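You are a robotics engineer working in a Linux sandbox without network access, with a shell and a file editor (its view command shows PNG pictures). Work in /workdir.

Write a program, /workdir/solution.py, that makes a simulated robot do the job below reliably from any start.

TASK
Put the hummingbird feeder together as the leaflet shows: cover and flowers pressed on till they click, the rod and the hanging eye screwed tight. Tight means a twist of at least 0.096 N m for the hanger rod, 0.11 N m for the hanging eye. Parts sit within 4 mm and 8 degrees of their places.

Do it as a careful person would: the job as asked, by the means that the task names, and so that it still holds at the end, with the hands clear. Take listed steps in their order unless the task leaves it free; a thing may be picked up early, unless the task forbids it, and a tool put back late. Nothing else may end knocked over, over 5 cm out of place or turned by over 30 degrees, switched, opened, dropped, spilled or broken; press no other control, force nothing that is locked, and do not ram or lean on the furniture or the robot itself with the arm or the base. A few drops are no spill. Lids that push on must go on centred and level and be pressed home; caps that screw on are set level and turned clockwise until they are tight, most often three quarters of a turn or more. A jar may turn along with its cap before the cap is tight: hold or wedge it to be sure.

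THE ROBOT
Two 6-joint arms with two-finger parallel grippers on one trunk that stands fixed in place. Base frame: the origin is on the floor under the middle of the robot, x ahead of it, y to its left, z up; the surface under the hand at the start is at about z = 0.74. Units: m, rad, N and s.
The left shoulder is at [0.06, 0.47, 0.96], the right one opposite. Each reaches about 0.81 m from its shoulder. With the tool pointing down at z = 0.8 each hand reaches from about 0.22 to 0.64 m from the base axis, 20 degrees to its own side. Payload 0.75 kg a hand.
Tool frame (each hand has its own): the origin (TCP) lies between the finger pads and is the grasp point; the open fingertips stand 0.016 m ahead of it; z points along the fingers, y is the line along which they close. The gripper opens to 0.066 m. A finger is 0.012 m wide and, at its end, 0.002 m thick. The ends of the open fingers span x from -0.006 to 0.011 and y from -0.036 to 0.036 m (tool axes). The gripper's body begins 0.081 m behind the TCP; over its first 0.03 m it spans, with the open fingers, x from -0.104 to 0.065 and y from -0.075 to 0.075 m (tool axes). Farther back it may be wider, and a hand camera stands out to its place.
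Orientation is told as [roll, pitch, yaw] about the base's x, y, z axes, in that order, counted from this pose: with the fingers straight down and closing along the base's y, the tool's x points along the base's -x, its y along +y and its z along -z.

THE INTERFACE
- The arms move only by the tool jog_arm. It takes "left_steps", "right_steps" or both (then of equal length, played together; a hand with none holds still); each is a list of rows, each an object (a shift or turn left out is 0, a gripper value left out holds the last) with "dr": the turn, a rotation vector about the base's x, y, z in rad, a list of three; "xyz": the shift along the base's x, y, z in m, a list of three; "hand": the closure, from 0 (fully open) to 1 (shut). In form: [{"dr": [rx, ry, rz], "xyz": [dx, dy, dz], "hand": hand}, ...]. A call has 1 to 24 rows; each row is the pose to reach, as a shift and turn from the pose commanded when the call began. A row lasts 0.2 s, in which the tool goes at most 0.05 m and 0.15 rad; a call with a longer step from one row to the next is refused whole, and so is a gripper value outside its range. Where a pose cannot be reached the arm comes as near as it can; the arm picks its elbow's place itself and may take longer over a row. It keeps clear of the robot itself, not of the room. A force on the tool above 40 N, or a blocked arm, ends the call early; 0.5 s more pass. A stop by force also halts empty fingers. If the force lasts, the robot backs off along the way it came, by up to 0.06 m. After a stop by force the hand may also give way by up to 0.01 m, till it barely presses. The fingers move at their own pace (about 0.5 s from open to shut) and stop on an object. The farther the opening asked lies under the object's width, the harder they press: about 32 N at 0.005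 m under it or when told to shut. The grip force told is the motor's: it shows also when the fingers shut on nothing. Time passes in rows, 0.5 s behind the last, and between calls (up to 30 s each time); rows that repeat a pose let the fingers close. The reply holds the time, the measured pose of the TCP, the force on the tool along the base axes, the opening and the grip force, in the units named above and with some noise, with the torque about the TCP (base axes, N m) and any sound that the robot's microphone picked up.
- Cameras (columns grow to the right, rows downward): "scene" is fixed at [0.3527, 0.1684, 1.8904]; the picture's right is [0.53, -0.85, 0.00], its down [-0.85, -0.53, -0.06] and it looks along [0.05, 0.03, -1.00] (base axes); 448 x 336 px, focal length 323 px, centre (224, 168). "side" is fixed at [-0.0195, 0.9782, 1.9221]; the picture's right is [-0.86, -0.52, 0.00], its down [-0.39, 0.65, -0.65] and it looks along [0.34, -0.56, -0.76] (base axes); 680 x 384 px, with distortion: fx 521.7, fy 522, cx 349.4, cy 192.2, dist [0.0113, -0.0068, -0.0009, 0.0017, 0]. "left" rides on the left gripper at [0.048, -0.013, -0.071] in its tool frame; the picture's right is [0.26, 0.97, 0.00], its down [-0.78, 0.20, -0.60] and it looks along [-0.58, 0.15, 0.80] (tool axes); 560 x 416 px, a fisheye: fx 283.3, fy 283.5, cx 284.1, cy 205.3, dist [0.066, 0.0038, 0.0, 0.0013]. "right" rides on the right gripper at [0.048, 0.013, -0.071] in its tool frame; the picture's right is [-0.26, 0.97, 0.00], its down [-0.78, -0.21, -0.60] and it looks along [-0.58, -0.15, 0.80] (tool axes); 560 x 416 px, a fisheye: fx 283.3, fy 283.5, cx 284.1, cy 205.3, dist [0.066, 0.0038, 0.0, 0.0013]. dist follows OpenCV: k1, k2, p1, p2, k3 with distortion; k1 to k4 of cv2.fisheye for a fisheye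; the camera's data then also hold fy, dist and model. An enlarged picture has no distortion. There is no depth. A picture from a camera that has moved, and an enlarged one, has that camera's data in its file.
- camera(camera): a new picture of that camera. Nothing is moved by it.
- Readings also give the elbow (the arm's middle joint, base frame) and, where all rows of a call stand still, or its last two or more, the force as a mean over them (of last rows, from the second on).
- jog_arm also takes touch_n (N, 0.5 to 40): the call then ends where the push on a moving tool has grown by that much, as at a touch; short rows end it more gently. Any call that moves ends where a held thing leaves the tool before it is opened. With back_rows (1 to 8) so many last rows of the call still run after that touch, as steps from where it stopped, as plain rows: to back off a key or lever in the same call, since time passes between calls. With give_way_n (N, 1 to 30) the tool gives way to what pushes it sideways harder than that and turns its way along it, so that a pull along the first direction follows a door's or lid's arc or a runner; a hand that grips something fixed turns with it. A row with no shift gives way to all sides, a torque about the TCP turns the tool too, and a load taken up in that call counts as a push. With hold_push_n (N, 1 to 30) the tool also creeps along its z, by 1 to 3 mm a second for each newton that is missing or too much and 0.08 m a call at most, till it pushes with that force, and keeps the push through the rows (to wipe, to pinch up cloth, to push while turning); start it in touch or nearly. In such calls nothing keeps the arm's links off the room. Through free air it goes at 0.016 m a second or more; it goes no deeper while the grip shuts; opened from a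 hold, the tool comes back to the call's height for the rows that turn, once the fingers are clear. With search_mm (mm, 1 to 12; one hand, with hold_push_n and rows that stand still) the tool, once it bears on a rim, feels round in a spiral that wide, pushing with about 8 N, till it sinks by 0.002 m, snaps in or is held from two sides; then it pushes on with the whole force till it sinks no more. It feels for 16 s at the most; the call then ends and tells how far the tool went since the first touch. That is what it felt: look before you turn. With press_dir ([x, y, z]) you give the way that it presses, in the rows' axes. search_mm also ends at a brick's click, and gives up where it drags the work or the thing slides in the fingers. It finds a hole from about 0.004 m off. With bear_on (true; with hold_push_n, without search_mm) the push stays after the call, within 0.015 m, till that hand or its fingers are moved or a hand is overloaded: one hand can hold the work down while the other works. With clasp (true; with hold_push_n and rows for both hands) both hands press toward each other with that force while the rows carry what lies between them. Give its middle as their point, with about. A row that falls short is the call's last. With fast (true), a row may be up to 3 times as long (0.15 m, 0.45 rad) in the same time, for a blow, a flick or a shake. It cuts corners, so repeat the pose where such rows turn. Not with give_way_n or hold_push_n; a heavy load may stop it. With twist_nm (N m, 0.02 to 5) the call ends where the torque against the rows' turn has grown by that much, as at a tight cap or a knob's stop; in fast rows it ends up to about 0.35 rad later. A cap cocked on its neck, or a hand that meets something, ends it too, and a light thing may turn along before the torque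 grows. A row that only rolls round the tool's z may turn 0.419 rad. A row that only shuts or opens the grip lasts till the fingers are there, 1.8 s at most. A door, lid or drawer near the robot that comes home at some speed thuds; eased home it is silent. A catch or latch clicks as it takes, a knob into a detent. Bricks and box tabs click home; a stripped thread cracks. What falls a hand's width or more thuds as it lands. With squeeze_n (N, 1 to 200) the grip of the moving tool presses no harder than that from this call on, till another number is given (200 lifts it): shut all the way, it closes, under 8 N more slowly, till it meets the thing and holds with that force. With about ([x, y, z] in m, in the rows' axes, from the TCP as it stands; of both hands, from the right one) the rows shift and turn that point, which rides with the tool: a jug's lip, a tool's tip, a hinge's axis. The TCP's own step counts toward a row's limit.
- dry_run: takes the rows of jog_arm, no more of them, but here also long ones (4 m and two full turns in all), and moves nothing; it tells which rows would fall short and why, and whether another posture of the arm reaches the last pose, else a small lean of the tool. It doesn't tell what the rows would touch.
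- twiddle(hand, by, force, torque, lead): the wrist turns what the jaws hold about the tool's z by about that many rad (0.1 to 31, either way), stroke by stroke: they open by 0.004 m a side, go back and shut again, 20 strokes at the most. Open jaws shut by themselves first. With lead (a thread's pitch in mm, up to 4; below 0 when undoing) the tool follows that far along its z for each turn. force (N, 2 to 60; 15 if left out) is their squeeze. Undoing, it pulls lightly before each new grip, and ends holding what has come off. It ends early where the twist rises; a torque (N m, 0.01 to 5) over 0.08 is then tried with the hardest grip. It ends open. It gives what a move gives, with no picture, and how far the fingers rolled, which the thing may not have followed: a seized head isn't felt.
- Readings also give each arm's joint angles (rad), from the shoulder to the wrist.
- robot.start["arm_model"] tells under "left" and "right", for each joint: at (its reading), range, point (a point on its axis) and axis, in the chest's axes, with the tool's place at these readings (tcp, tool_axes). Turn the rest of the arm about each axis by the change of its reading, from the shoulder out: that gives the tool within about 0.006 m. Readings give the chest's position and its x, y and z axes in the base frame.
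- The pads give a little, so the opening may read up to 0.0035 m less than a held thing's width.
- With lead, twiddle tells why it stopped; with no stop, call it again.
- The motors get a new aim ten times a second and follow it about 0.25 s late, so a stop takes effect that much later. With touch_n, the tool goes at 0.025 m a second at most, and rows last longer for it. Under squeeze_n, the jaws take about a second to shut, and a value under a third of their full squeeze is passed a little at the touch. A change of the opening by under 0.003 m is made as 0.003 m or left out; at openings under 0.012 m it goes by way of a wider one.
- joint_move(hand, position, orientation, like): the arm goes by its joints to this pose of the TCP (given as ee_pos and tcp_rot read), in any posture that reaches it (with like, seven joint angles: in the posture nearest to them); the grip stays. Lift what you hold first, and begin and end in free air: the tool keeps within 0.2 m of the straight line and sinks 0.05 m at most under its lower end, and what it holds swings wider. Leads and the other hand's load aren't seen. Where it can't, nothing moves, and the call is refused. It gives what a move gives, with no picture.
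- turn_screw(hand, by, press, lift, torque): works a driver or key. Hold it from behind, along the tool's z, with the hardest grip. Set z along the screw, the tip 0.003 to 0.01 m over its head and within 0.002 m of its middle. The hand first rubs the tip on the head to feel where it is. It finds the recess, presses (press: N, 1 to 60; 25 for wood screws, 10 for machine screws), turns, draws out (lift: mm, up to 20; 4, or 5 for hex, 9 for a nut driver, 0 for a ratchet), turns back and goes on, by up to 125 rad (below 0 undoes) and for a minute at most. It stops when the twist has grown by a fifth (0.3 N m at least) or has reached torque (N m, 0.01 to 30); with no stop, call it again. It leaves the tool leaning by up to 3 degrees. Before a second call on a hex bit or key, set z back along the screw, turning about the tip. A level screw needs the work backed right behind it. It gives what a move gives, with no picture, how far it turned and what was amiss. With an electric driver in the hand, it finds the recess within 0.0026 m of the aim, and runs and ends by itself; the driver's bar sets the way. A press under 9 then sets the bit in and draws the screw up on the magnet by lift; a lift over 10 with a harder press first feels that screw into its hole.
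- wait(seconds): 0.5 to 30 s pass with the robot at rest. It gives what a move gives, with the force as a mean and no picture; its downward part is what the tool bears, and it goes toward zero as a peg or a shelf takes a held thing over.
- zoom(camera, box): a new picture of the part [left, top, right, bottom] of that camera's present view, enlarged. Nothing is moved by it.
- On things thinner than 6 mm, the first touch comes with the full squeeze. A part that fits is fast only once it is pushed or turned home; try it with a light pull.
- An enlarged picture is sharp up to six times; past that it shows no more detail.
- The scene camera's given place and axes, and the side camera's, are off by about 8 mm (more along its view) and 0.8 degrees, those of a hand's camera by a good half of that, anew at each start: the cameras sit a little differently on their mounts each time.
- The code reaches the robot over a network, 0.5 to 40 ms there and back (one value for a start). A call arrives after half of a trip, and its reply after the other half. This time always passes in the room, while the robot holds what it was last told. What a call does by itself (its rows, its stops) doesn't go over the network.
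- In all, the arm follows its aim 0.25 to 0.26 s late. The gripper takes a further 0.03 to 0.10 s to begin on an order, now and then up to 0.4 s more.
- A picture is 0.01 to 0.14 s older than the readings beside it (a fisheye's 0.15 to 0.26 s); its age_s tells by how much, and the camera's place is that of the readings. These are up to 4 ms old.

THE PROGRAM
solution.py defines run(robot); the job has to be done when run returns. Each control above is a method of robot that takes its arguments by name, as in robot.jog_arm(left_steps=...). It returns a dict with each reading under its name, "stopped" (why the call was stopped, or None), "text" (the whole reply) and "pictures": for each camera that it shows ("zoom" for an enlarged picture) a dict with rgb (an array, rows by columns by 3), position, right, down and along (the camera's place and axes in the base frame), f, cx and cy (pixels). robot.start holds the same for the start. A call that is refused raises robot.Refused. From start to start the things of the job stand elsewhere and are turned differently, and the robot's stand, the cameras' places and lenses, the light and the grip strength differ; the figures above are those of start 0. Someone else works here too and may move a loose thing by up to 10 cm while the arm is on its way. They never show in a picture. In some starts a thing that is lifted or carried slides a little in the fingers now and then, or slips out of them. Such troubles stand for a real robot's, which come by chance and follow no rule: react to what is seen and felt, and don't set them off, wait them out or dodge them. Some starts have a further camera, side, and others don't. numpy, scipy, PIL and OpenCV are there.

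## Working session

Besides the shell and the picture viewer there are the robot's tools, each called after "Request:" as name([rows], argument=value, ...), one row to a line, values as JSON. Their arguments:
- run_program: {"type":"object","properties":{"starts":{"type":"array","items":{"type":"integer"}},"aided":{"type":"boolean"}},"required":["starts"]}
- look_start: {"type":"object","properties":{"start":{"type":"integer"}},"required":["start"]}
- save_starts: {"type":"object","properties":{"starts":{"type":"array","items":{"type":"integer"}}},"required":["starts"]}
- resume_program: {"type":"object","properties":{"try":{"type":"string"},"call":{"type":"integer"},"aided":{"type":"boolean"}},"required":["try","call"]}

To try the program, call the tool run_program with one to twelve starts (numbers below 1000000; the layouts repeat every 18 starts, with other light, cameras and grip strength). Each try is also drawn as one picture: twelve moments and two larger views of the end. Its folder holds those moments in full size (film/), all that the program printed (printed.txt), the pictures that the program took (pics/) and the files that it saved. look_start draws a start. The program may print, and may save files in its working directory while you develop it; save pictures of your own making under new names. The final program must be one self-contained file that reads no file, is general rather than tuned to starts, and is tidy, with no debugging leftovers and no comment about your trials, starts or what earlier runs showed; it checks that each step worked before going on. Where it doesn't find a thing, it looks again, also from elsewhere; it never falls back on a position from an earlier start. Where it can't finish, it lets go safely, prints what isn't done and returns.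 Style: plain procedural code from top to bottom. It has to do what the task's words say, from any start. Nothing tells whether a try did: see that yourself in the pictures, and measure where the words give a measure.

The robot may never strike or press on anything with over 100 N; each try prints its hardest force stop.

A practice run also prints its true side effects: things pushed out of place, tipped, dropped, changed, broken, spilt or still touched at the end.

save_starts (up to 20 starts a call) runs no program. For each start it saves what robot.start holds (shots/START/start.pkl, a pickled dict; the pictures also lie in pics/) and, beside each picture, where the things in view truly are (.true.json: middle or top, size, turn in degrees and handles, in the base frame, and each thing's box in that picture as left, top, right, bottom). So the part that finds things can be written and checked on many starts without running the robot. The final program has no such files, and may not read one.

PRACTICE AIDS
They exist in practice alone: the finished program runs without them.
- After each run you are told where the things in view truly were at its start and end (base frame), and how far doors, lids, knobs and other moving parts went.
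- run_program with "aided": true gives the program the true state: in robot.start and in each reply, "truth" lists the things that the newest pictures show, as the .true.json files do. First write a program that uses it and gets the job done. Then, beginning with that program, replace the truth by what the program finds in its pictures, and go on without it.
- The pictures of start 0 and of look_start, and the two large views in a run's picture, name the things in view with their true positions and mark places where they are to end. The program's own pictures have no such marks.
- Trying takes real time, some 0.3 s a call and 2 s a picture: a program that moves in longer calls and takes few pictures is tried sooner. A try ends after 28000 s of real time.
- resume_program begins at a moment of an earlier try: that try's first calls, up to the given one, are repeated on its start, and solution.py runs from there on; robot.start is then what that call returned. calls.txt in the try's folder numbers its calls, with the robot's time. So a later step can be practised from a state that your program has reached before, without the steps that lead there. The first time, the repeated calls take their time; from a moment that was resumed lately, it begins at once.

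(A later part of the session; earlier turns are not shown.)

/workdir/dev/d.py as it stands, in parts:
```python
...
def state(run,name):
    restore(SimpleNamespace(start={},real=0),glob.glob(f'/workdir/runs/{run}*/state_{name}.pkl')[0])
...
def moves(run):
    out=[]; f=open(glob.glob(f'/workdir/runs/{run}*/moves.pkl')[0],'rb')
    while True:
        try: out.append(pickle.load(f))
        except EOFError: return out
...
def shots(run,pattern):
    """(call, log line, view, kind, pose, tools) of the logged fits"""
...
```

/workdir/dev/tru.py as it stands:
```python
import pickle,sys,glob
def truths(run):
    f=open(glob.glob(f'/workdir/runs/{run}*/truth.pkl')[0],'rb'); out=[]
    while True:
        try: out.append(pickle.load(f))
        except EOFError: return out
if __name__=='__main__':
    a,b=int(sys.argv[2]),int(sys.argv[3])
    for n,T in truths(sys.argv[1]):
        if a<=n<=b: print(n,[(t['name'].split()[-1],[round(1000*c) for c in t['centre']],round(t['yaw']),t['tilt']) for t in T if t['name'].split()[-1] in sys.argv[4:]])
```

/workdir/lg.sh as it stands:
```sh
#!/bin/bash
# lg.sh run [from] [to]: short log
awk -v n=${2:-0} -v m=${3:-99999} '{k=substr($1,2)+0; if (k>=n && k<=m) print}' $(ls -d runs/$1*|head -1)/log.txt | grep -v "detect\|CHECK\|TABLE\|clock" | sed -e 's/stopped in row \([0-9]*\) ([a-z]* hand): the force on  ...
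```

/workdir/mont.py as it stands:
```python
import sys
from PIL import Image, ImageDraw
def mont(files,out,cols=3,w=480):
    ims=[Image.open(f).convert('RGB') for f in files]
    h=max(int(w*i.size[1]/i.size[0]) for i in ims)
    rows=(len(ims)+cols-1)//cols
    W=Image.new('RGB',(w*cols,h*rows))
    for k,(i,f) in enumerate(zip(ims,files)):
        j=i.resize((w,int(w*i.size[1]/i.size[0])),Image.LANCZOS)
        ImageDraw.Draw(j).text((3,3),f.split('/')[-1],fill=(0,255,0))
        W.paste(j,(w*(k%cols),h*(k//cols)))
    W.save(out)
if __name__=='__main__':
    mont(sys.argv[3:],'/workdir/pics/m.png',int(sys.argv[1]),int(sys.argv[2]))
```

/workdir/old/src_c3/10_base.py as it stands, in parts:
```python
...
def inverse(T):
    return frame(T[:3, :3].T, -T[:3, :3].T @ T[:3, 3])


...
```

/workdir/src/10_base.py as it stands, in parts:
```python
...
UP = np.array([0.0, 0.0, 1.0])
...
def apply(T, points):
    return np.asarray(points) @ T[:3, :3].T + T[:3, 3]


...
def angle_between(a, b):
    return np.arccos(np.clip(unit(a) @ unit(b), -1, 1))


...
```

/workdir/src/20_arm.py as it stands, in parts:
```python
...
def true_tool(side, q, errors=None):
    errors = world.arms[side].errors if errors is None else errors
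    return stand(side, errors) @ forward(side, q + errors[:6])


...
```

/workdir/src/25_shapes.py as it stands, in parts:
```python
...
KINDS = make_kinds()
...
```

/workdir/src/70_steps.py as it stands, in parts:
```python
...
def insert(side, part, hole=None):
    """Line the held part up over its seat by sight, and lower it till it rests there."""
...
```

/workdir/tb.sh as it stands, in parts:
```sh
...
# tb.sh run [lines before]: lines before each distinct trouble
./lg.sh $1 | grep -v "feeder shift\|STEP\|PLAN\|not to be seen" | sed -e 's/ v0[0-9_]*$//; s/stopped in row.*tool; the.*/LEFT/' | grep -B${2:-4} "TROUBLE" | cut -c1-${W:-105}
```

```bash
cd /workdir && ./lg.sh 041_start7 100 260 | sed -e 's/ v0[0-9_]*$//' | cut -c1-130
```

```text
[102] STEP stand the bowl in a free place
[111] SITE [0.37 0.16] 0.095 0.7021395872616782
[111] TAKE bowl left 0.0 [521.39 179.42 757.01]
[116] locate bowl 0.69 [ 0.38 -0.02 -0.01] [ 0.06 0.28 -0.51]
[121] lower 15.2 [-0.78 0.05 2.98] [-3.4, 2.0, 3.1]
[122] lower 3.0 [-2.03 1.21 -3.62] [-10.1, 7.4, 1.4]
[123] grip [-1.92 1.22 -3.62] 0.017 33.1
[127] locate bowl 1.0 [ 0.22 0.27 -0.64] [-0.43 -0.88 1.08]
[131] lower 10.9 [-1.73 0.42 2.84] [-6.9, 7.0, 7.0]
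[136] locate bowl 0.96 [ 0.1 -0.04 -0. ] [ 0.03 -0.04 -0.02]
[136] STEP put the ring on
[147] feeder shift [-0.63 -0.04 0. ]
[147] PLAN ring False 0.2015319560080308 left 0.0 None
[147] TAKE ring left 0.0 [439.91 482.2 751.22]
[151] locate ring 0.78 [-0.11 0.11 -0.01] [ 0.08 0.02 -0.04]
[156] lower 10.2 [-0.38 -1.11 1.3 ] [1.1, 0.2, 3.1]
[157] grip [-1.48 -0.8 0.4 ] 0.0026 32.6
[162] locate ring 0.49 [ 4.64 -7.68 -3.4 ] [-1.02 0.81 -5.93]
[162] locate bowl 0.59 [ 0.3 0.55 -0.07] [0.03 0.05 0.02]
[162] miss [ 5.65 -6.89 18.64]
[170] locate ring 0.5 [-0.23 0.2 -1.05] [-0.38 0.44 -0.08]
[170] locate bowl 0.59 [-3.88 -2.92 1.87] [ 0.31 -0.74 -0.03]
[170] miss [ 3.78 2.92 -0.83]
[174] locate ring 0.5 [-0.15 0.53 -0.24] [-0.03 0.1 -0. ]
[174] locate bowl 0.54 [-0.14 -0.11 1.92] [ 0.34 -0.8 0.02]
[174] miss [-0.16 -0.03 1.12]
[175] lower 28.5 [-0.65 -0.63 18.11] [0.5, -1.5, 2.9]
[176] lower 18.1 [-0.75 -0. 9.58] [0.0, -0.5, 4.3]
[177] lower 9.6 [-0.94 1.92 -2.33] [-0.7, 3.5, 3.7]
[177] z [-0.94 1.92 -4.33]
[179] locate ring 0.25 [-0.37 -0.98 7.45] [ 2.19 -1.62 -0.35]
[179] locate bowl 0.43 [-0.77 0.75 -1.48] [-0.34 -0.29 0.04]
[179] rests [-0.6 -1.75 2.33] 3.2696124852732655
[181] STEP press the cover on
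[193] TROUBLE press the cover on the feeder is not to be seen
[201] TROUBLE press the cover on the feeder is not to be seen
[209] TROUBLE press the cover on the feeder is not to be seen
[217] TROUBLE press the cover on the feeder is not to be seen
[225] TROUBLE press the cover on the feeder is not to be seen
```

```bash
cd /workdir && ls runs/041_start7/*.jpg && python3 mont.py 2 800 runs/041_start7/v0162_5.jpg runs/041_start7/v0174_*.jpg runs/041_start7/v0179_*.jpg && python3 dev/tru.py 041_start7 140 200 ring bowl; sed -n '/^\[17[0-9]\]/p;/^\[18[0-2]\]/p' runs/041_start7/trace.txt | cut -c1-220
```

```text
runs/041_start7/t0011.jpg
runs/041_start7/t0102.jpg
runs/041_start7/t0111.jpg
runs/041_start7/t0147.jpg
runs/041_start7/v0116_1.jpg
runs/041_start7/v0127_2.jpg
runs/041_start7/v0136_3.jpg
runs/041_start7/v0151_4.jpg
runs/041_start7/v0162_5.jpg
runs/041_start7/v0162_6.jpg
runs/041_start7/v0170_7.jpg
runs/041_start7/v0170_8.jpg
runs/041_start7/v0174_10.jpg
runs/041_start7/v0174_9.jpg
runs/041_start7/v0179_11.jpg
runs/041_start7/v0179_12.jpg
140 [('bowl', [373, 158, 757], 17, 0), ('ring', [447, 478, 751], -98, 0)]
141 [('bowl', [373, 158, 757], 17, 0), ('ring', [447, 478, 751], -98, 0)]
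142 [('bowl', [373, 158, 757], 17, 0), ('ring', [447, 478, 751], -98, 0)]
143 [('bowl', [373, 158, 757], 17, 0), ('ring', [447, 478, 751], -98, 0)]
144 [('bowl', [373, 158, 757], 17, 0), ('ring', [447, 478, 751], -98, 0)]
145 [('bowl', [373, 158, 757], 17, 0), ('ring', [447, 478, 751], -98, 0)]
146 [('bowl', [373, 158, 757], 17, 0), ('ring', [447, 478, 751], -98, 0)]
147 [('bowl', [373, 158, 757], 17, 0), ('ring', [447, 478, 751], -98, 0)]
151 [('bowl', [373, 158, 757], 17, 0), ('ring', [447, 478, 751], -98, 0)]
162 [('bowl', [373, 158, 757], 17, 0), ('ring', [377, 152, 800], 156, 2)]
170 [('bowl', [373, 158, 757], 17, 0), ('ring', [372, 159, 785], 156, 1)]
174 [('bowl', [373, 158, 757], 17, 0), ('ring', [368, 157, 788], 156, 0)]
179 [('bowl', [372, 159, 757], 17, 0), ('ring', [366, 157, 774], 155, 11)]
186 [('bowl', [372, 159, 757], 17, 0), ('ring', [366, 157, 773], 155, 14)]
187 [('bowl', [372, 159, 757], 17, 0), ('ring', [366, 157, 773], 155, 14)]
188 [('bowl', [372, 159, 757], 17, 0), ('ring', [366, 157, 773], 155, 14)]
189 [('bowl', [372, 159, 757], 17, 0), ('ring', [366, 157, 773], 155, 14)]
190 [('bowl', [372, 159, 757], 17, 0), ('ring', [366, 157, 773], 155, 14)]
191 [('bowl', [372, 159, 757], 17, 0), ('ring', [366, 157, 773], 155, 14)]
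192 [('bowl', [372, 159, 757], 17, 0), ('ring', [366, 157, 773], 155, 14)]
193 [('bowl', [372, 159, 757], 17, 0), ('ring', [366, 157, 773], 155, 14)]
194 [('bowl', [372, 159, 757], 17, 0), ('ring', [366, 157, 773], 155, 14)]
195 [('bowl', [372, 159, 757], 17, 0), ('ring', [366, 157, 773], 155, 14)]
196 [('bowl', [372, 159, 757], 17, 0), ('ring', [366, 157, 773], 155, 14)]
197 [('bowl', [372, 159, 757], 17, 0), ('ring', [366, 157, 773], 155, 14)]
198 [('bowl', [372, 159, 757], 17, 0), ('ring', [366, 157, 773], 155, 14)]
199 [('bowl', [372, 159, 757], 17, 0), ('ring', [366, 157, 773], 155, 14)]
200 [('bowl', [372, 159, 757], 17, 0), ('ring', [366, 157, 773], 155, 14)]
[171] jog_arm l n=11 want [-3.96 -2.82  1.56] got [-2.8 -5.   1.4] F [1.6, -2.5, 3.0] M [0.16, 0.07, -0.03] gap 0.0026 {}  []
[172] jog_arm l n=11 want [-0.5   0.97  0.26] got [-1.2  1.8  0.9] F [0.0, 1.0, 2.0] M [0.02, 0.03, -0.04] gap 0.0026 {}  []
[175] jog_arm l n=5 want [  0.42   0.7  -11.1 ] got [ -0.6  -0.6 -10.4] F [0.5, -1.5, 2.9] M [0.2, 0.07, 0.02] gap 0.0026 {'touch_n': 15}  []
[176] jog_arm l n=5 want [ -0.38   0.57 -11.06] got [-0.2  0.6 -8.5] F [0.0, -0.5, 4.3] M [0.16, -0.01, 0.02] gap 0.0026 {'touch_n': 15}  []
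[177] jog_arm l n=5 want [ 0.33 -0.7  -9.29] got [ -0.2   1.9 -11.9] F [-0.7, 3.5, 3.7] M [0.19, -0.11, -0.04] gap 0.003 {'touch_n': 15}  []
[180] jog_arm l n=1 want [0 0 0] got [-0.8  0.3 -1.4] F [-0.4, 0.9, 1.9] M [0.13, 0.11, 0.0] gap 0.0178 {'squeeze_n': 200}  []
[181] jog_arm l n=7 want [ 2.08 -5.15 62.88] got [-0.8  0.7 43.9] F [-0.4, 0.9, -4.8] M [-0.11, -0.1, -0.03] gap 0.0178 {}  []
```

View /workdir/pics/m.png

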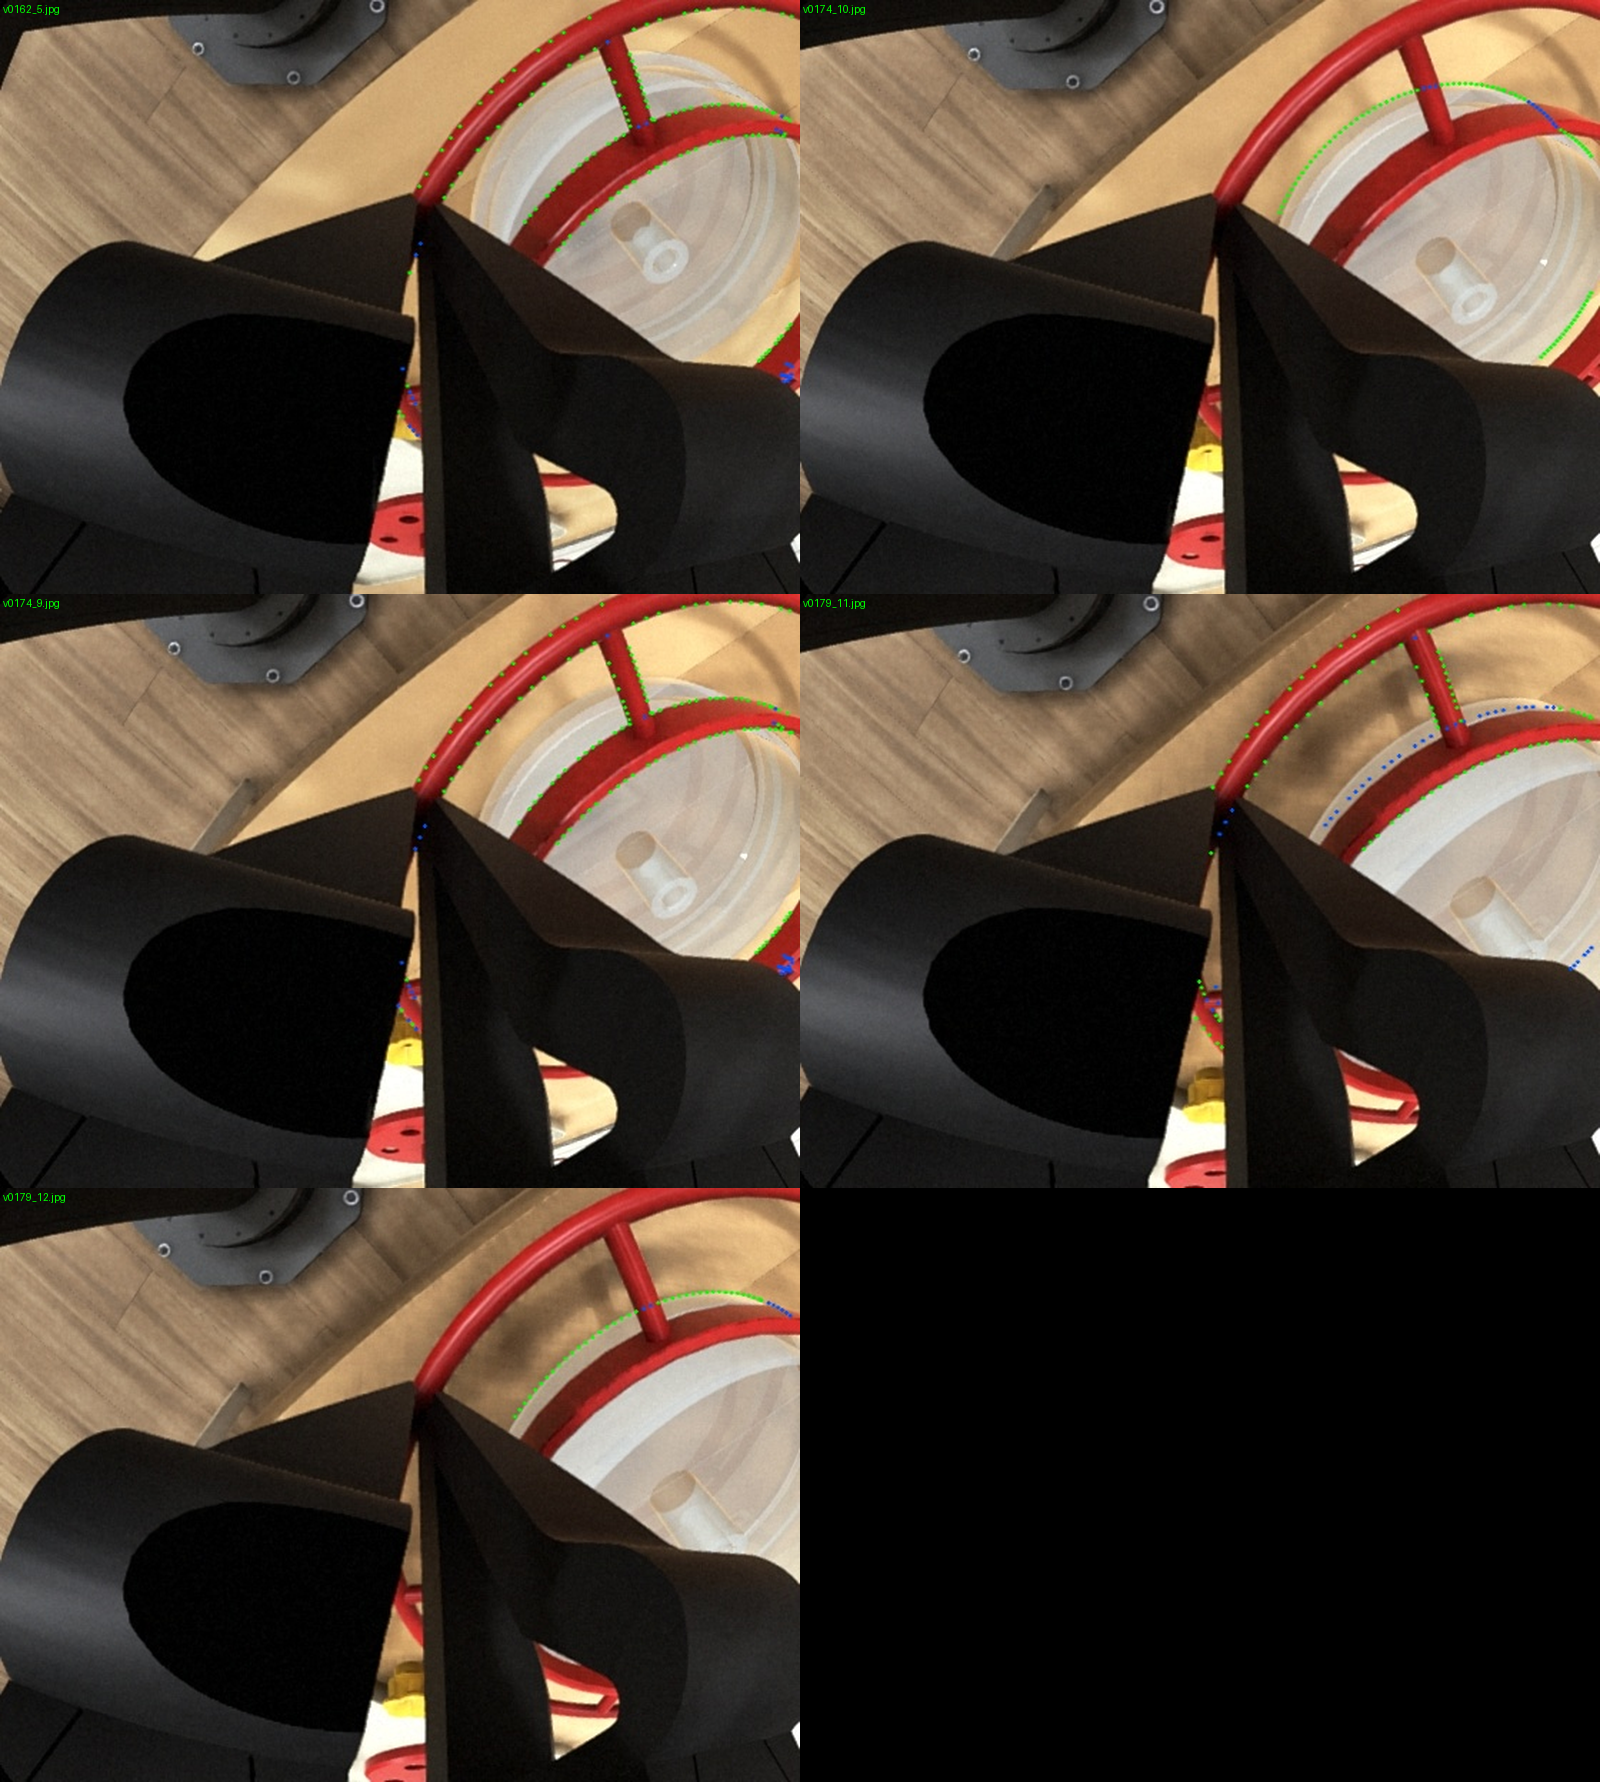

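```bash
cd /workdir && for s in 5 6; do echo "== $s"; ./lg.sh 041_start$s | sed -e 's/ v0[0-9_]*$//' | grep -B22 -m1 "did not click" | cut -c1-150; done
```

```text
== 5
[372] grip [ 0.76 -0.96 0.48] 0.0253 32.7
[379] locate flower 0.56 [ 0.3 0.79 -1.08] [ 2.89 -0.71 -1.11]
[379] locate cover 0.46 [ 1.19 -1.45 0.46] [ 0.3 -0.2 0.23]
[379] miss [-2.16 0.68 8.65]
[390] locate flower 0.26 [-0.28 -0.83 -5.2 ] [-0.72 -0.19 1.14]
[390] locate cover 0.38 [ 0.29 -2.95 0.48] [ 0.25 -0.19 -0.51]
[390] miss [-0.7 0.52 -7.26]
[395] locate flower 0.3 [-0.19 0.1 -1.39] [-2.33 0.88 -0.51]
[395] locate cover 0.45 [-0.11 -0.07 0.33] [ 0.34 -0.18 0.12]
[395] miss [0.01 1.74 0.12]
[403] locate flower 0.34 [-1.37 -0.32 -2.45] [-1.77 2.97 -6.57]
[403] locate cover 0.46 [-0.16 0.05 0.35] [ 0.24 -0.17 -0.01]
[403] miss [ 1.18 1.24 -1.43]
[406] lower 13.2 [-1.16 -1.01 2.48] [-1.1, -0.3, 3.0]
[407] lower 2.5 [0.34 0.92 1.59] [0.8, 1.6, 7.3]
[407] z [0.34 0.92 0.09]
[408] press 10 {} [ 0.83 1.13 -1.02] None [5.0, 7.5, 11.9] []
[409] press 15 {} [-0.23 -0.14 -0.11] None [4.6, 8.1, 14.2] []
[410] press 20 {} [-0.18 0.61 -0.49] None [6.2, 11.0, 16.9] []
[411] press 25 {} [ 0.32 0.63 -1.13] None [8.7, 14.2, 22.7] []
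[412] press 30 {} [-1.51 -2.66 -7.34] None [6.6, 11.0, 26.6] []
[413] press 1 {} [-0.81 -2.72 -0.07] None [-3.4, -3.6, 10.5] []
[413] TROUBLE press a flower in the flower did not click
== 6
[471] locate flower 0.71 [-0.6 -0.87 -0.82] [ 0.18 -0.68 0.49]
[471] locate cover 0.38 [-0.28 0.99 -0.23] [ 0.64 -1.15 0.18]
[471] miss [ 3.3 0.95 16.8 ]
[483] locate flower 0.29 [-0.56 -1.77 -3.86] [-3.88 1.55 2.08]
[483] locate cover 0.39 [-0.55 -1.62 -1.1 ] [ 0.08 -0.26 0.78]
[483] miss [ 0.68 2.74 -2.05]
[491] locate flower 0.29 [-0.42 -1.59 -0.06] [-3.18 1.95 1.24]
[491] locate cover 0.41 [ 0.01 -0.1 -1.03] [ 0.09 -0.26 0.01]
[491] miss [0.89 0.18 1.44]
[498] locate flower 0.32 [-1.52 -1.19 0.58] [-2.41 3.42 -1.73]
[498] locate cover 0.38 [-0.21 0.15 -0.9 ] [ 0.1 -0.23 -0.01]
[498] miss [ 1.26 -0.45 0.85]
[500] lower 13.4 [1.23 0.45 5.7 ] [-2.2, -3.7, 6.7]
[501] lower 5.7 [1.74 1.77 5.29] [0.8, -2.4, 8.0]
[502] press 10 {'search_mm': 3} [-0.1 5.43 -6.71] None [-5.1, -13.9, 11.2] []
[502] z [ 1.64 7.19 -2.92]
[503] press 10 {} [ 0.1 0.5 -0.1] None [-0.8, -6.1, 12.5] []
[504] press 15 {} [ 0.69 1.94 -0.35] None [2.5, 1.2, 17.1] []
[505] press 20 {} [-0.11 0.03 -0.14] None [4.3, 0.5, 20.5] []
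[506] press 25 {} [ 0.1 0.24 -0.25] None [2.7, 0.5, 25.1] []
[507] press 30 {} [ 0.32 1.26 -2.07] None [6.2, 5.8, 26.5] []
[508] press 1 {} [-2.3 -2.03 -0.64] None [-0.8, -5.7, 10.0] []
[508] TROUBLE press a flower in the flower did not click
```

```bash
cd /workdir && grep -h "heard\|left the\|no longer\|slip" runs/041_start*/trace.txt | cut -c1-20,100-330 | sed -e 's/.*gap/gap/' | sort | uniq -c | sort -rn | head -5; for r in runs/03[5-9]* runs/04*; do echo $r $(grep -c "" $r/calls.txt) $(grep -o "^\[[0-9]*\].*\(has left\|left the\|thud\)" $r/trace.txt 2>/dev/null | cut -d' ' -f1 | tr '\n' ' '); done
```

```text
      2 gap 0.0253 {'touch_n': 15}  ['heard: snap']
      1 gap 0.0254 {'touch_n': 15}  ['heard: snap']
      1 gap 0.0 {} stopped in row 9 (left hand): the held thing left the tool; the commanded pose is now the measured one []
      1 gap 0.0 {} stopped in row 6 (left hand): the held thing left the tool; the commanded pose is now the measured one []
      1 gap 0.0 {} stopped in row 22 (right hand): the held thing left the tool; the commanded pose is now the measured one ['heard: thud']
runs/035_start0 512
runs/036_start0 544
runs/037_start0 629
runs/038_start1 272
runs/038_start2 251
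runs/038_start3 257
runs/038_start4 251
runs/038_start5 169 [132]
runs/038_start6 187
runs/039_start1 770
runs/039_start2 437
runs/039_start3 699
runs/039_start6 403
runs/040_start1 271
runs/041_start2 909 [143]
runs/041_start3 955
runs/041_start5 541 [417]
runs/041_start6 583
runs/041_start7 225
runs/041_start8 625 [430]
```

```bash
cd /workdir && python3 mont.py 4 450 $(ls runs/041_start5/v0379_*.jpg | head -1) $(ls runs/041_start5/v0390_*.jpg | head -1) $(ls runs/041_start5/v0395_*.jpg | head -1) $(ls runs/041_start5/v0403_*.jpg | head -1) $(ls runs/041_start6/v0471_*.jpg | head -1) $(ls runs/041_start6/v0483_*.jpg | head -1) $(ls runs/041_start6/v0491_*.jpg | head -1) $(ls runs/041_start6/v0498_*.jpg | head -1); cat dev/tru.py; cat dev/d.py; ./lg.sh 041_start5 360 372; ./lg.sh 041_start6 450 470
```

```text
import pickle,sys,glob
def truths(run):
    f=open(glob.glob(f'/workdir/runs/{run}*/truth.pkl')[0],'rb'); out=[]
    while True:
        try: out.append(pickle.load(f))
        except EOFError: return out
if __name__=='__main__':
    a,b=int(sys.argv[2]),int(sys.argv[3])
    for n,T in truths(sys.argv[1]):
        if a<=n<=b: print(n,[(t['name'].split()[-1],[round(1000*c) for c in t['centre']],round(t['yaw']),t['tilt']) for t in T if t['name'].split()[-1] in sys.argv[4:]])
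import sys,pickle,time; sys.path.insert(0,'/workdir'); sys.path.insert(0,'/workdir/dev')
from solution import *
np.set_printoptions(precision=2,suppress=True,linewidth=170)
STARTS=[0,5,6,12,13,14,15,17]
def load(s):
    D=pickle.load(open(f'/workdir/runs/013_start{s}/tiles.pkl','rb')); begin(SimpleNamespace(start=D['start'],real=0))
    world.white={'scene':white_of(np.vstack([v['rgb'] for v in D['tiles']]))}
    for h in SIDES: world.white[h]=white_of(np.vstack([v['rgb'] for v in D['views'] if v['camera']==h]))
    world.trays=find_trays(top_view(D['tiles'],AREA_LOW,AREA_HIGH,TRAY+.004))
    return D
def show(ims,cols,name='m',w=None):
    ims=[(np.clip(i,0,1.15)*220).astype(np.uint8) if i.dtype!=np.uint8 else i for i in ims]
    if w: ims=[cv2.resize(i,(w,int(w*i.shape[0]/i.shape[1])),interpolation=cv2.INTER_AREA) for i in ims]
    H=max(i.shape[0] for i in ims); W=max(i.shape[1] for i in ims); out=np.zeros((H*((len(ims)+cols-1)//cols),W*cols,3),np.uint8)
    for k,i in enumerate(ims): out[k//cols*H:k//cols*H+i.shape[0],k%cols*W:k%cols*W+i.shape[1]]=i
    cv2.imwrite(f'/workdir/pics/{name}.png',out[:,:,::-1])
def classes(b):
    return np.dstack([np.maximum(colour_share(b,'red'),colour_share(b,'white')*.5),np.maximum(colour_share(b,'gold'),colour_share(b,'white')*.5),colour_share(b,'clear')])
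def centre(p): return apply(p.pose,(0,0,KINDS[p.kind].height/2))
def errs(parts,truth):
    T=truth_parts(truth); out=[]
    for p in parts:
        c=[t for t in T if t.kind==p.kind]
        if c: t=min(c,key=lambda t:np.linalg.norm(centre(t)-centre(p))); out.append(1000*(centre(p)-centre(t)))
        else: out.append(np.full(3,np.nan))
    return np.array(out)
def loadcal(s):
    D=load(s); C=pickle.load(open(f'/workdir/dev/cal{s}.pkl','rb')); world.parts=C['parts']; world.scene_errors=C['scene']
    for h in SIDES: world.arms[h].errors=C['errors'][h]
    for v,a in zip(D['tiles']+D['views'],C['aims']): v['aim']=a; v['pose']=camera_pose(v)@twist(a)
    return D
def groups(rows):
    out={}
    for kind,m in rows:
        for L,N,o,sc in zip(m.local*1000,m.normal,m.off,m.scale):
            r=np.hypot(L[0],L[1]); z=L[2]; nr=(N[0]*L[0]+N[1]*L[1])/max(r,1e-6)
            if kind=='cover' and 30<r<58: key=('hole',round(z,1))
            elif kind=='ring' and r>87: key=('hoop','out' if nr>.3 else 'in' if nr<-.3 else 'flat')
            elif kind=='ring' and r>69: key=('spoke',0)
            elif kind=='flower' and z>19: key=('petal',round(z,1),round(r*2)/2)
            elif kind=='eye' and z>16.1: key=('hoop','y' if abs(N[0])>.7 else 'out' if N@(L-(0,0,27.5))>0 else 'in')
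            else:
                cre=np.abs(np.array(CREASE.get(kind,[]))-z).min()<.01
                key=(round(r,1),round(z,1) if cre else 'side')
            out.setdefault((kind,)+key,[]).append((o,sc/1000))
    for k in sorted(out,key=str):
        a=np.array(out[k])
        if len(a)>60: print(k,len(a),'px %.2f mm %.2f mad %.2f sc %.1f'%(np.median(a[:,0]),np.median(a[:,0]/a[:,1]),np.median(np.abs(a[:,0]-np.median(a[:,0]))),np.median(a[:,1])))
CREASE={k:[z for z,n in zip(*np.unique(np.round(v.rows[np.abs(v.rows[:,1,2]-v.rows[:,2,2])>.01,0,2]*1000,3),return_counts=True))] for k,v in KINDS.items()}
import ana0
def closeups():
    D=loadcal(0); out=[]
    for run in ('004_start0','011_start0'):
        for p in ana0.load('/workdir/runs/'+run)[1]:
            if p['kind']!='zoom': continue
            v=as_view(p['cam'],{k:p[k] for k in ('rgb','position','right','down','along','f','cx','cy')})
            part=min(world.parts,key=lambda q:np.linalg.norm(project(v,centre(q))-280)/50+np.linalg.norm(centre(q)-v['pose'][:3,3])/.05)
            out.append((v,part,p['file']))
    return out
import glob
def state(run,name):
    restore(SimpleNamespace(start={},real=0),glob.glob(f'/workdir/runs/{run}*/state_{name}.pkl')[0])
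def shot(run,n):
    return pickle.load(open(sorted(glob.glob(f'/workdir/runs/{run}*/v{n:04d}_*.pkl'))[0],'rb'))
def P(kind,pose): return SimpleNamespace(kind=kind,pose=pose)
def rel(A,B):
    D=inverse(A)@B; return 1000*D[:3,3], np.degrees(turn_vector(D[:3,:3]))
def moves(run):
    out=[]; f=open(glob.glob(f'/workdir/runs/{run}*/moves.pkl')[0],'rb')
    while True:
        try: out.append(pickle.load(f))
        except EOFError: return out
import re
def shots(run,pattern):
    """(call, log line, view, kind, pose, tools) of the logged fits"""
    d=glob.glob(f'/workdir/runs/{run}*')[0]; out=[]
    for line in open(d+'/log.txt'):
        m=re.search(r'(v\d{4}_\d+)$',line.strip())
        if m and re.search(pattern,line):
            v,parts,tools=pickle.load(open(f'{d}/{m.group(1)}.pkl','rb')); n=int(m.group(1)[1:5])
            if 'opening' not in v and v['camera'] in SIDES:
                v['opening']=[float(re.search(r'gap ([\d.]+)',l).group(1)) for l in open(d+'/trace.txt') if int(l[1:l.index(']')])<=n and l.split()[2]==v['camera'][0]][-1]
            out.append((n,line.strip(),v,parts[0][0],parts[0][1],tools))
    return out
[361] feeder shift [ 2.47 -1.15 0. ]
[361] PLAN flower False 0.5954671649287393 right 0.3490658503988659 2
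[361] TAKE flower right 20.0 [ 425.26 -124.06 754.47]
[366] locate flower 0.59 [-0.42 0.12 0. ] [-0.01 -0.02 -4.71] v0366_32
[371] lower 11.7 [ 0.33 -0.38 1.43] [0.9, 0.3, 2.9]
[372] grip [ 0.76 -0.96 0.48] 0.0253 32.7
[454] locate flower 0.63 [ 0.2 -0.14 0. ] [-0.02 0.01 -0.44] v0454_50
[463] lower 12.6 [-0.13 -1.09 -0.04] [-7.4, -7.9, 2.4]
[464] grip [ 0.27 -1.29 -0.24] 0.0254 32.9
```

View /workdir/pics/m.png

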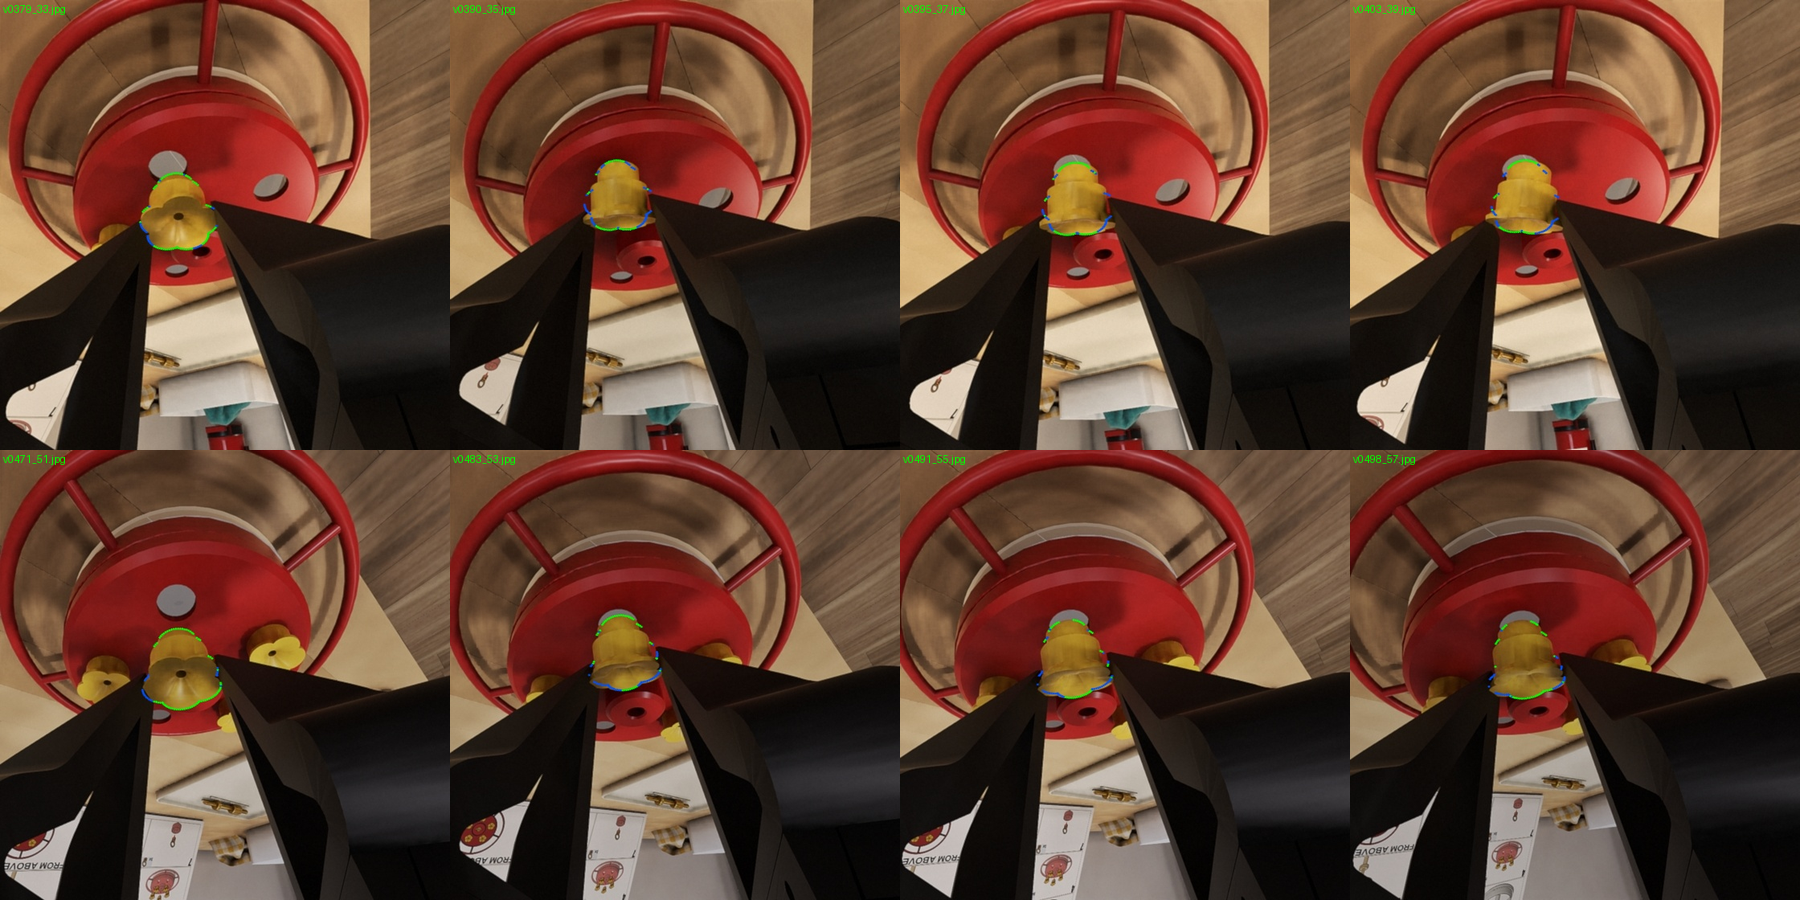

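```bash
cd /workdir && python3 - <<'E'
import sys; sys.path.insert(0,'dev')
from d import *
from tru import truths
for run,calls,st in (('041_start5',(379,390,395,403),'06'),('041_start6',(471,483,491,498),'07')):
    print(run, sorted(glob.glob(f'runs/{run}/state*'))[-1])
    state(run,sorted(glob.glob(f'runs/{run}/state*'))[-1][-6:-4])
    T=dict(truths(run))
    for n,line,v,kind,pose,tools in shots(run,'locate'):
        if n in calls:
            tr=[t for t in T[n] if t['name'].endswith(kind)]
            c=apply(pose,(0,0,KINDS[kind].height/2))
            t=min(tr,key=lambda t:np.linalg.norm(t['centre']-c))
            H=tools[v['camera']]
            print(n,kind,'est-true',1000*(c-t['centre']),'true tilt',t['tilt'],'est tilt %.1f'%np.degrees(angle_between(pose[:3,2],UP)),'true in tool',1000*apply(inverse(H),t['centre']),'lean %.0f'%np.degrees(angle_between(H[:3,2],-UP)), v['opening'])
E
```

```text
041_start5 runs/041_start5/state_07.pkl
379 flower est-true [-2.917  -3.8165  1.9974] true tilt 1 est tilt 2.7 true in tool [ 3.9625 -1.8017 24.3699] lean 20 0.0253
379 cover est-true [-2.7406 -4.3576  0.891 ] true tilt 0 est tilt 0.2 true in tool [-30.3717   0.8673  56.9282] lean 20 0.0253
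390 flower est-true [-0.7878 -0.3831 -6.5407] true tilt 33 est tilt 1.2 true in tool [ 6.7507 -0.1843 19.0343] lean 16 0.0248
390 cover est-true [-3.45   -4.2941  0.9171] true tilt 0 est tilt 0.2 true in tool [-36.5769   2.2285  44.3106] lean 16 0.0248
395 flower est-true [-1.0194  0.4393 -7.5458] true tilt 31 est tilt 2.3 true in tool [ 6.4492  0.0402 18.9147] lean 18 0.0248
395 cover est-true [-3.5549 -4.388   0.7627] true tilt 0 est tilt 0.2 true in tool [-33.9134   2.2792  52.7355] lean 18 0.0248
403 flower est-true [-0.1808  1.3918 -8.1278] true tilt 32 est tilt 3.6 true in tool [ 7.6675  1.3285 19.8054] lean 20 0.0244
403 cover est-true [-3.7113 -4.3173  0.7794] true tilt 0 est tilt 0.1 true in tool [-32.8124   3.2466  54.7152] lean 20 0.0244
041_start6 runs/041_start6/state_06.pkl
471 flower est-true [1.3614 1.5518 0.1632] true tilt 0 est tilt 0.7 true in tool [ 8.9068  0.2728 18.5345] lean 20 0.0254
471 cover est-true [0.9196 1.9568 0.3672] true tilt 0 est tilt 1.2 true in tool [-19.4257  -2.4747  58.6683] lean 20 0.0254
483 flower est-true [ 2.7517  3.3716 -4.8479] true tilt 21 est tilt 4.4 true in tool [11.3909  0.21   15.7474] lean 19 0.0252
483 cover est-true [ 1.582   1.4659 -0.503 ] true tilt 0 est tilt 0.1 true in tool [-26.6706  -3.9644  43.7812] lean 19 0.0252
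491 flower est-true [ 2.8698  2.9879 -4.308 ] true tilt 17 est tilt 3.6 true in tool [11.1196  0.4473 15.414 ] lean 23 0.0252
491 cover est-true [ 1.5959  1.3615 -0.4268] true tilt 0 est tilt 0.1 true in tool [-25.1214  -3.0768  49.4606] lean 23 0.0252
498 flower est-true [ 2.0991  3.1465 -2.6348] true tilt 13 est tilt 4.2 true in tool [11.2899  0.2806 15.5405] lean 27 0.0252
498 cover est-true [ 1.3916  1.5123 -0.3001] true tilt 0 est tilt 0.1 true in tool [-23.7149  -3.4214  49.92  ] lean 27 0.0252
```

```bash
cd /workdir && sed -n '/^\[37[3-9]\]/p;/^\[38[0-9]\]/p' runs/041_start5/trace.txt | cut -c1-150; sed -n '/^\[46[5-9]\]/p;/^\[47[0-9]\]/p;/^\[48[0-2]\]/p' runs/041_start6/trace.txt | cut -c1-150; python3 - <<'E'
import sys; sys.path.insert(0,'dev')
from d import *
for run,a,b,st in (('041_start5',378,390,'05'),('041_start6',470,483,'06')):
    state(run,st)
    for m in moves(run):
        if a<=m['n']<=b:
            print(m['n'],'goal',1000*true_tool(m['side'],m['goal'])[:3,3],'got',1000*true_tool(m['side'],m['q1'])[:3,3],'dq',1000*(m['q1']-m['goal']),'q',m['q1'])
E
```

```text
[373] jog_arm r n=5 want [ 8.16  6.5  48.67] got [ 1.7  1.  23.5] F [1.0, 1.7, -4.4] M [0.13, -0.17, 0.02] gap 0.0253 {}  []
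[374] jog_arm r n=4 want [ 2.24  1.31 48.22] got [ 4.2  3.2 47.1] F [-0.4, 0.4, -3.9] M [0.18, -0.11, 0.0] gap 0.0253 {}  []
[375] jog_arm r n=24 want [-58.31 178.2   -2.28] got [-53.2 178.2  17.4] F [-4.4, -5.9, 1.0] M [-0.18, 0.12, 0.02] gap 0.0253 {}  []
[376] jog_arm r n=5 want [-10.59  21.73   5.31] got [-10.4  23.5   4.3] F [0.3, -1.3, 1.5] M [-0.17, 0.06, 0.01] gap 0.0253 {}  []
[377] jog_arm r n=4 want [ -0.73  -2.85 -35.14] got [ -1.5  -3.7 -39.5] F [3.1, 4.4, 0.8] M [-0.05, 0.03, 0.0] gap 0.0253 {}  []
[380] jog_arm r n=12 want [  0.73  -9.81 -48.25] got [ -2.5   2.5 -13.3] F [-5.6, -5.3, 17.7] M [0.07, 0.2, 0.03] gap 0.0253 {}  []
[381] jog_arm r n=11 want [ 2.07 -1.43  2.74] got [ 2.4 -1.7 -0.5] F [-0.2, 2.9, 18.5] M [-0.18, 0.35, 0.1] gap 0.0253 {}  []
[382] jog_arm r n=11 want [ 1.05 -0.68  2.98] got [ 1.8 -2.2 -1. ] F [2.2, 7.4, 14.3] M [-0.2, 0.24, 0.01] gap 0.0251 {}  []
[383] jog_arm r n=11 want [0.   0.54 3.46] got [-0.3 -0.5 -0.1] F [2.3, 6.9, 13.2] M [-0.07, 0.04, 0.01] gap 0.0251 {}  []
[384] jog_arm r n=11 want [0.15 0.79 3.5 ] got [ 2.4 -0.1 -0.5] F [4.1, 10.8, 11.5] M [-0.23, 0.11, 0.01] gap 0.0251 {}  []
[385] jog_arm r n=11 want [-1.04  0.85  3.77] got [-2.5 -2.   0.5] F [-1.2, 1.0, 8.2] M [-0.06, 0.07, -0.01] gap 0.0248 {}  []
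[386] jog_arm r n=11 want [0.2  1.84 3.47] got [ 1.2  0.5 -0.4] F [4.7, 8.1, 10.1] M [-0.26, 0.09, 0.03] gap 0.0248 {}  []
[387] jog_arm r n=11 want [-0.39  1.59  3.69] got [-1.6 -0.7  0.4] F [2.1, 3.8, 4.9] M [-0.22, 0.15, 0.01] gap 0.0248 {}  []
[388] jog_arm r n=11 want [0.41 1.94 3.47] got [0.5 1.5 3.9] F [1.2, 2.1, 2.7] M [-0.18, 0.15, 0.01] gap 0.0248 {}  []
[465] jog_arm r n=7 want [ 5.77  3.85 46.35] got [ 3.8  1.8 25.2] F [10.9, 10.3, -4.0] M [0.11, -0.17, 0.0] gap 0.0254 {}  []
[466] jog_arm r n=4 want [ 2.08  0.24 47.49] got [ 1.2  0.9 44.3] F [-1.1, 0.1, -5.9] M [0.19, -0.15, -0.06] gap 0.0254 {}  []
[467] jog_arm r n=24 want [-42.29 187.39   2.67] got [-36.3 187.8  22.2] F [0.3, -0.3, 1.0] M [-0.17, 0.12, 0.01] gap 0.0254 {}  []
[468] jog_arm r n=2 want [-1.38  2.88  0.76] got [-1.3  2.7  0.6] F [-5.7, -10.6, 0.1] M [-0.16, 0.16, 0.02] gap 0.0254 {}  []
[469] jog_arm r n=4 want [  1.19  -3.09 -37.29] got [  2.2   0.6 -34.9] F [2.5, 5.4, 2.5] M [-0.18, 0.14, -0.01] gap 0.0254 {}  []
[472] jog_arm r n=10 want [ -5.97 -10.42 -48.15] got [ -8.7  -0.7 -21.2] F [1.4, 7.2, 18.8] M [-0.22, 0.32, -0.02] gap 0.0254 {}  []
[473] jog_arm r n=11 want [ 5.46 -0.14  5.29] got [ 5.6 -0.9 -1.3] F [-6.5, -7.5, 11.4] M [-0.07, 0.17, -0.04] gap 0.0254 {}  []
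[474] jog_arm r n=11 want [0.28 0.21 3.32] got [ 0.8  0.7 -1.1] F [2.9, 7.1, 11.2] M [-0.22, 0.32, -0.03] gap 0.0252 {}  []
[475] jog_arm r n=11 want [-0.44  0.07  3.88] got [-0.8 -3.2  0.9] F [2.1, 6.6, 9.8] M [-0.27, 0.16, -0.03] gap 0.0252 {}  []
[476] jog_arm r n=11 want [-0.03  1.66  3.39] got [-0.6 -1.3  0.3] F [2.1, 4.9, 8.5] M [-0.17, 0.2, -0.05] gap 0.0252 {}  []
[477] jog_arm r n=11 want [0.27 2.3  3.22] got [-0.2  1.6 -0.4] F [1.4, 4.8, 8.1] M [-0.23, 0.23, 0.02] gap 0.0252 {}  []
[478] jog_arm r n=11 want [0.36 1.51 3.43] got [ 1.3 -0.2  0.5] F [-1.2, -0.6, 4.7] M [-0.16, 0.18, -0.07] gap 0.0252 {}  []
[479] jog_arm r n=11 want [-0.28  1.6   3.19] got [-1.3  1.2  4.5] F [1.7, 1.9, 2.9] M [-0.19, 0.14, -0.06] gap 0.0252 {}  []
[480] jog_arm r n=11 want [0.32 0.95 0.95] got [ 1.   0.9 -1.7] F [-1.7, -2.3, 2.1] M [-0.02, 0.1, -0.01] gap 0.0252 {}  []
[481] jog_arm r n=11 want [-0.17  0.52  1.82] got [0.  1.  4.2] F [0.7, 3.3, 2.5] M [-0.17, 0.18, -0.05] gap 0.0252 {}  []
380 goal [363.1433  78.5607 816.6335] got [359.0386  81.4636 811.0626] dq [  5.4289  15.8399 -12.8468   9.3029   3.1338   3.6137] q [ 1.029   0.9756  0.8446  0.1476  1.0298 -0.228 ]
381 goal [361.0987  80.0231 813.849 ] got [361.4481  79.8077 810.6398] dq [-0.3184  6.3854 -2.0253 -1.069  -2.0163 -1.3174] q [ 1.026   0.9741  0.849   0.1419  1.0262 -0.2311]
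382 goal [362.3004  79.1922 813.6385] got [363.1741  77.6614 809.6925] dq [ -2.034   -1.0418  16.0302  -0.5866 -16.9356  -0.4458] q [ 1.0227  0.9659  0.8692  0.1395  1.0095 -0.2318]
383 goal [363.1645  78.1227 813.1605] got [363.0304  77.0931 809.6024] dq [ -0.4138  11.2981 -12.4616  -1.3473  13.7263   0.0854] q [ 1.0227  0.9741  0.8509  0.1376  1.0318 -0.2316]
384 goal [363.0923  77.8361 813.1165] got [365.41    77.0457 809.1474] dq [-2.6826 10.1617 -6.996  -4.088  -0.496   1.5346] q [ 1.0205  0.9771  0.8471  0.1339  1.0288 -0.2301]
385 goal [364.2837  77.8156 812.8921] got [362.9747  74.9806 809.6457] dq [-0.1363  0.0449  8.622  -1.3023  4.0921  2.5258] q [ 1.0219  0.9685  0.8609  0.1348  1.0318 -0.2283]
386 goal [363.0651  76.7794 813.1319] got [364.1159  75.4959 809.2071] dq [-2.9474  6.4904 -0.0593  1.8745 -1.6821 -7.3777] q [ 1.0198  0.9706  0.8591  0.1384  1.0276 -0.2373]
387 goal [363.6376  77.0378 812.9163] got [362.5283  74.7756 809.6123] dq [-0.2293 -0.4389 10.5962 -0.0627 -1.4294 -3.4477] q [ 1.0214  0.9648  0.8689  0.1383  1.0257 -0.2379]
388 goal [362.8439  76.6781 813.115 ] got [363.0446  76.3336 813.555 ] dq [ 0.8919 -0.204  -1.6103 -5.4501  3.2961  1.3989] q [ 1.0234  0.9621  0.8615  0.1329  1.0295 -0.2333]
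472 goal [382.2191  80.4268 825.6657] got [376.7935  80.6513 808.3466] dq [  4.3094  23.3497  10.6161  12.2965 -19.714   -2.2939] q [ 1.0601  0.9666  0.8882 -0.0195  0.9501  0.0822]
473 goal [382.2191  80.4268 813.6657] got [382.407   79.78   807.0534] dq [ -0.6045  16.4398 -11.9861  -0.4406   6.7014   0.4821] q [ 1.0552  0.9758  0.8755 -0.0329  0.9505  0.0862]
474 goal [382.3185  80.1131 810.3605] got [383.2177  80.4842 805.9649] dq [  0.1059  15.9456 -17.693   -3.8462   8.6098   5.4368] q [ 1.0556  0.9835  0.8638 -0.0365  0.9558  0.0914]
475 goal [382.7279  80.475  809.8201] got [382.3958  77.2769 806.8505] dq [-2.6995 -5.2439 19.3029  2.3657 -8.1907 -4.6195] q [ 1.053   0.9662  0.895  -0.0321  0.9416  0.084 ]
476 goal [382.3143  78.8603 810.2532] got [381.8001  75.9641 807.1707] dq [-1.7599  1.7622  4.3607  1.0065  6.8657 -7.4408] q [ 1.0526  0.9645  0.8956 -0.0313  0.9496  0.0774]
477 goal [382.0179  78.2032 810.4082] got [381.6212  77.566  806.7661] dq [ 1.9989  4.8773  2.3169 -7.6182 -3.1288  4.0688] q [ 1.0562  0.9668  0.8939 -0.0395  0.9436  0.0857]
478 goal [381.9247  79.005  810.2095] got [382.896   77.3819 807.2397] dq [-3.1288  0.9751  8.0334  1.8027 -7.5966 -2.4629] q [ 1.0529  0.964   0.8987 -0.0342  0.9361  0.0832]
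479 goal [382.5649  78.9131 810.4488] got [381.6155  78.566  811.7363] dq [ 1.8581 -3.728   2.4394 -3.0479  3.5716  4.7878] q [ 1.0562  0.958   0.8956 -0.0364  0.9435  0.0893]
480 goal [381.918   79.4981 812.6993] got [382.6023  79.4806 810.0303] dq [-1.3408  6.9976 -5.0045  1.4711 -0.0476  0.1554] q [ 1.0546  0.9656  0.8865 -0.033   0.9436  0.0877]
481 goal [382.4122  79.956  811.8477] got [382.6048  80.4779 814.2144] dq [-0.0889 -1.8732 -4.1849  1.0186  4.5277 -3.3025] q [ 1.0551  0.9606  0.8828 -0.0317  0.9483  0.0834]
```

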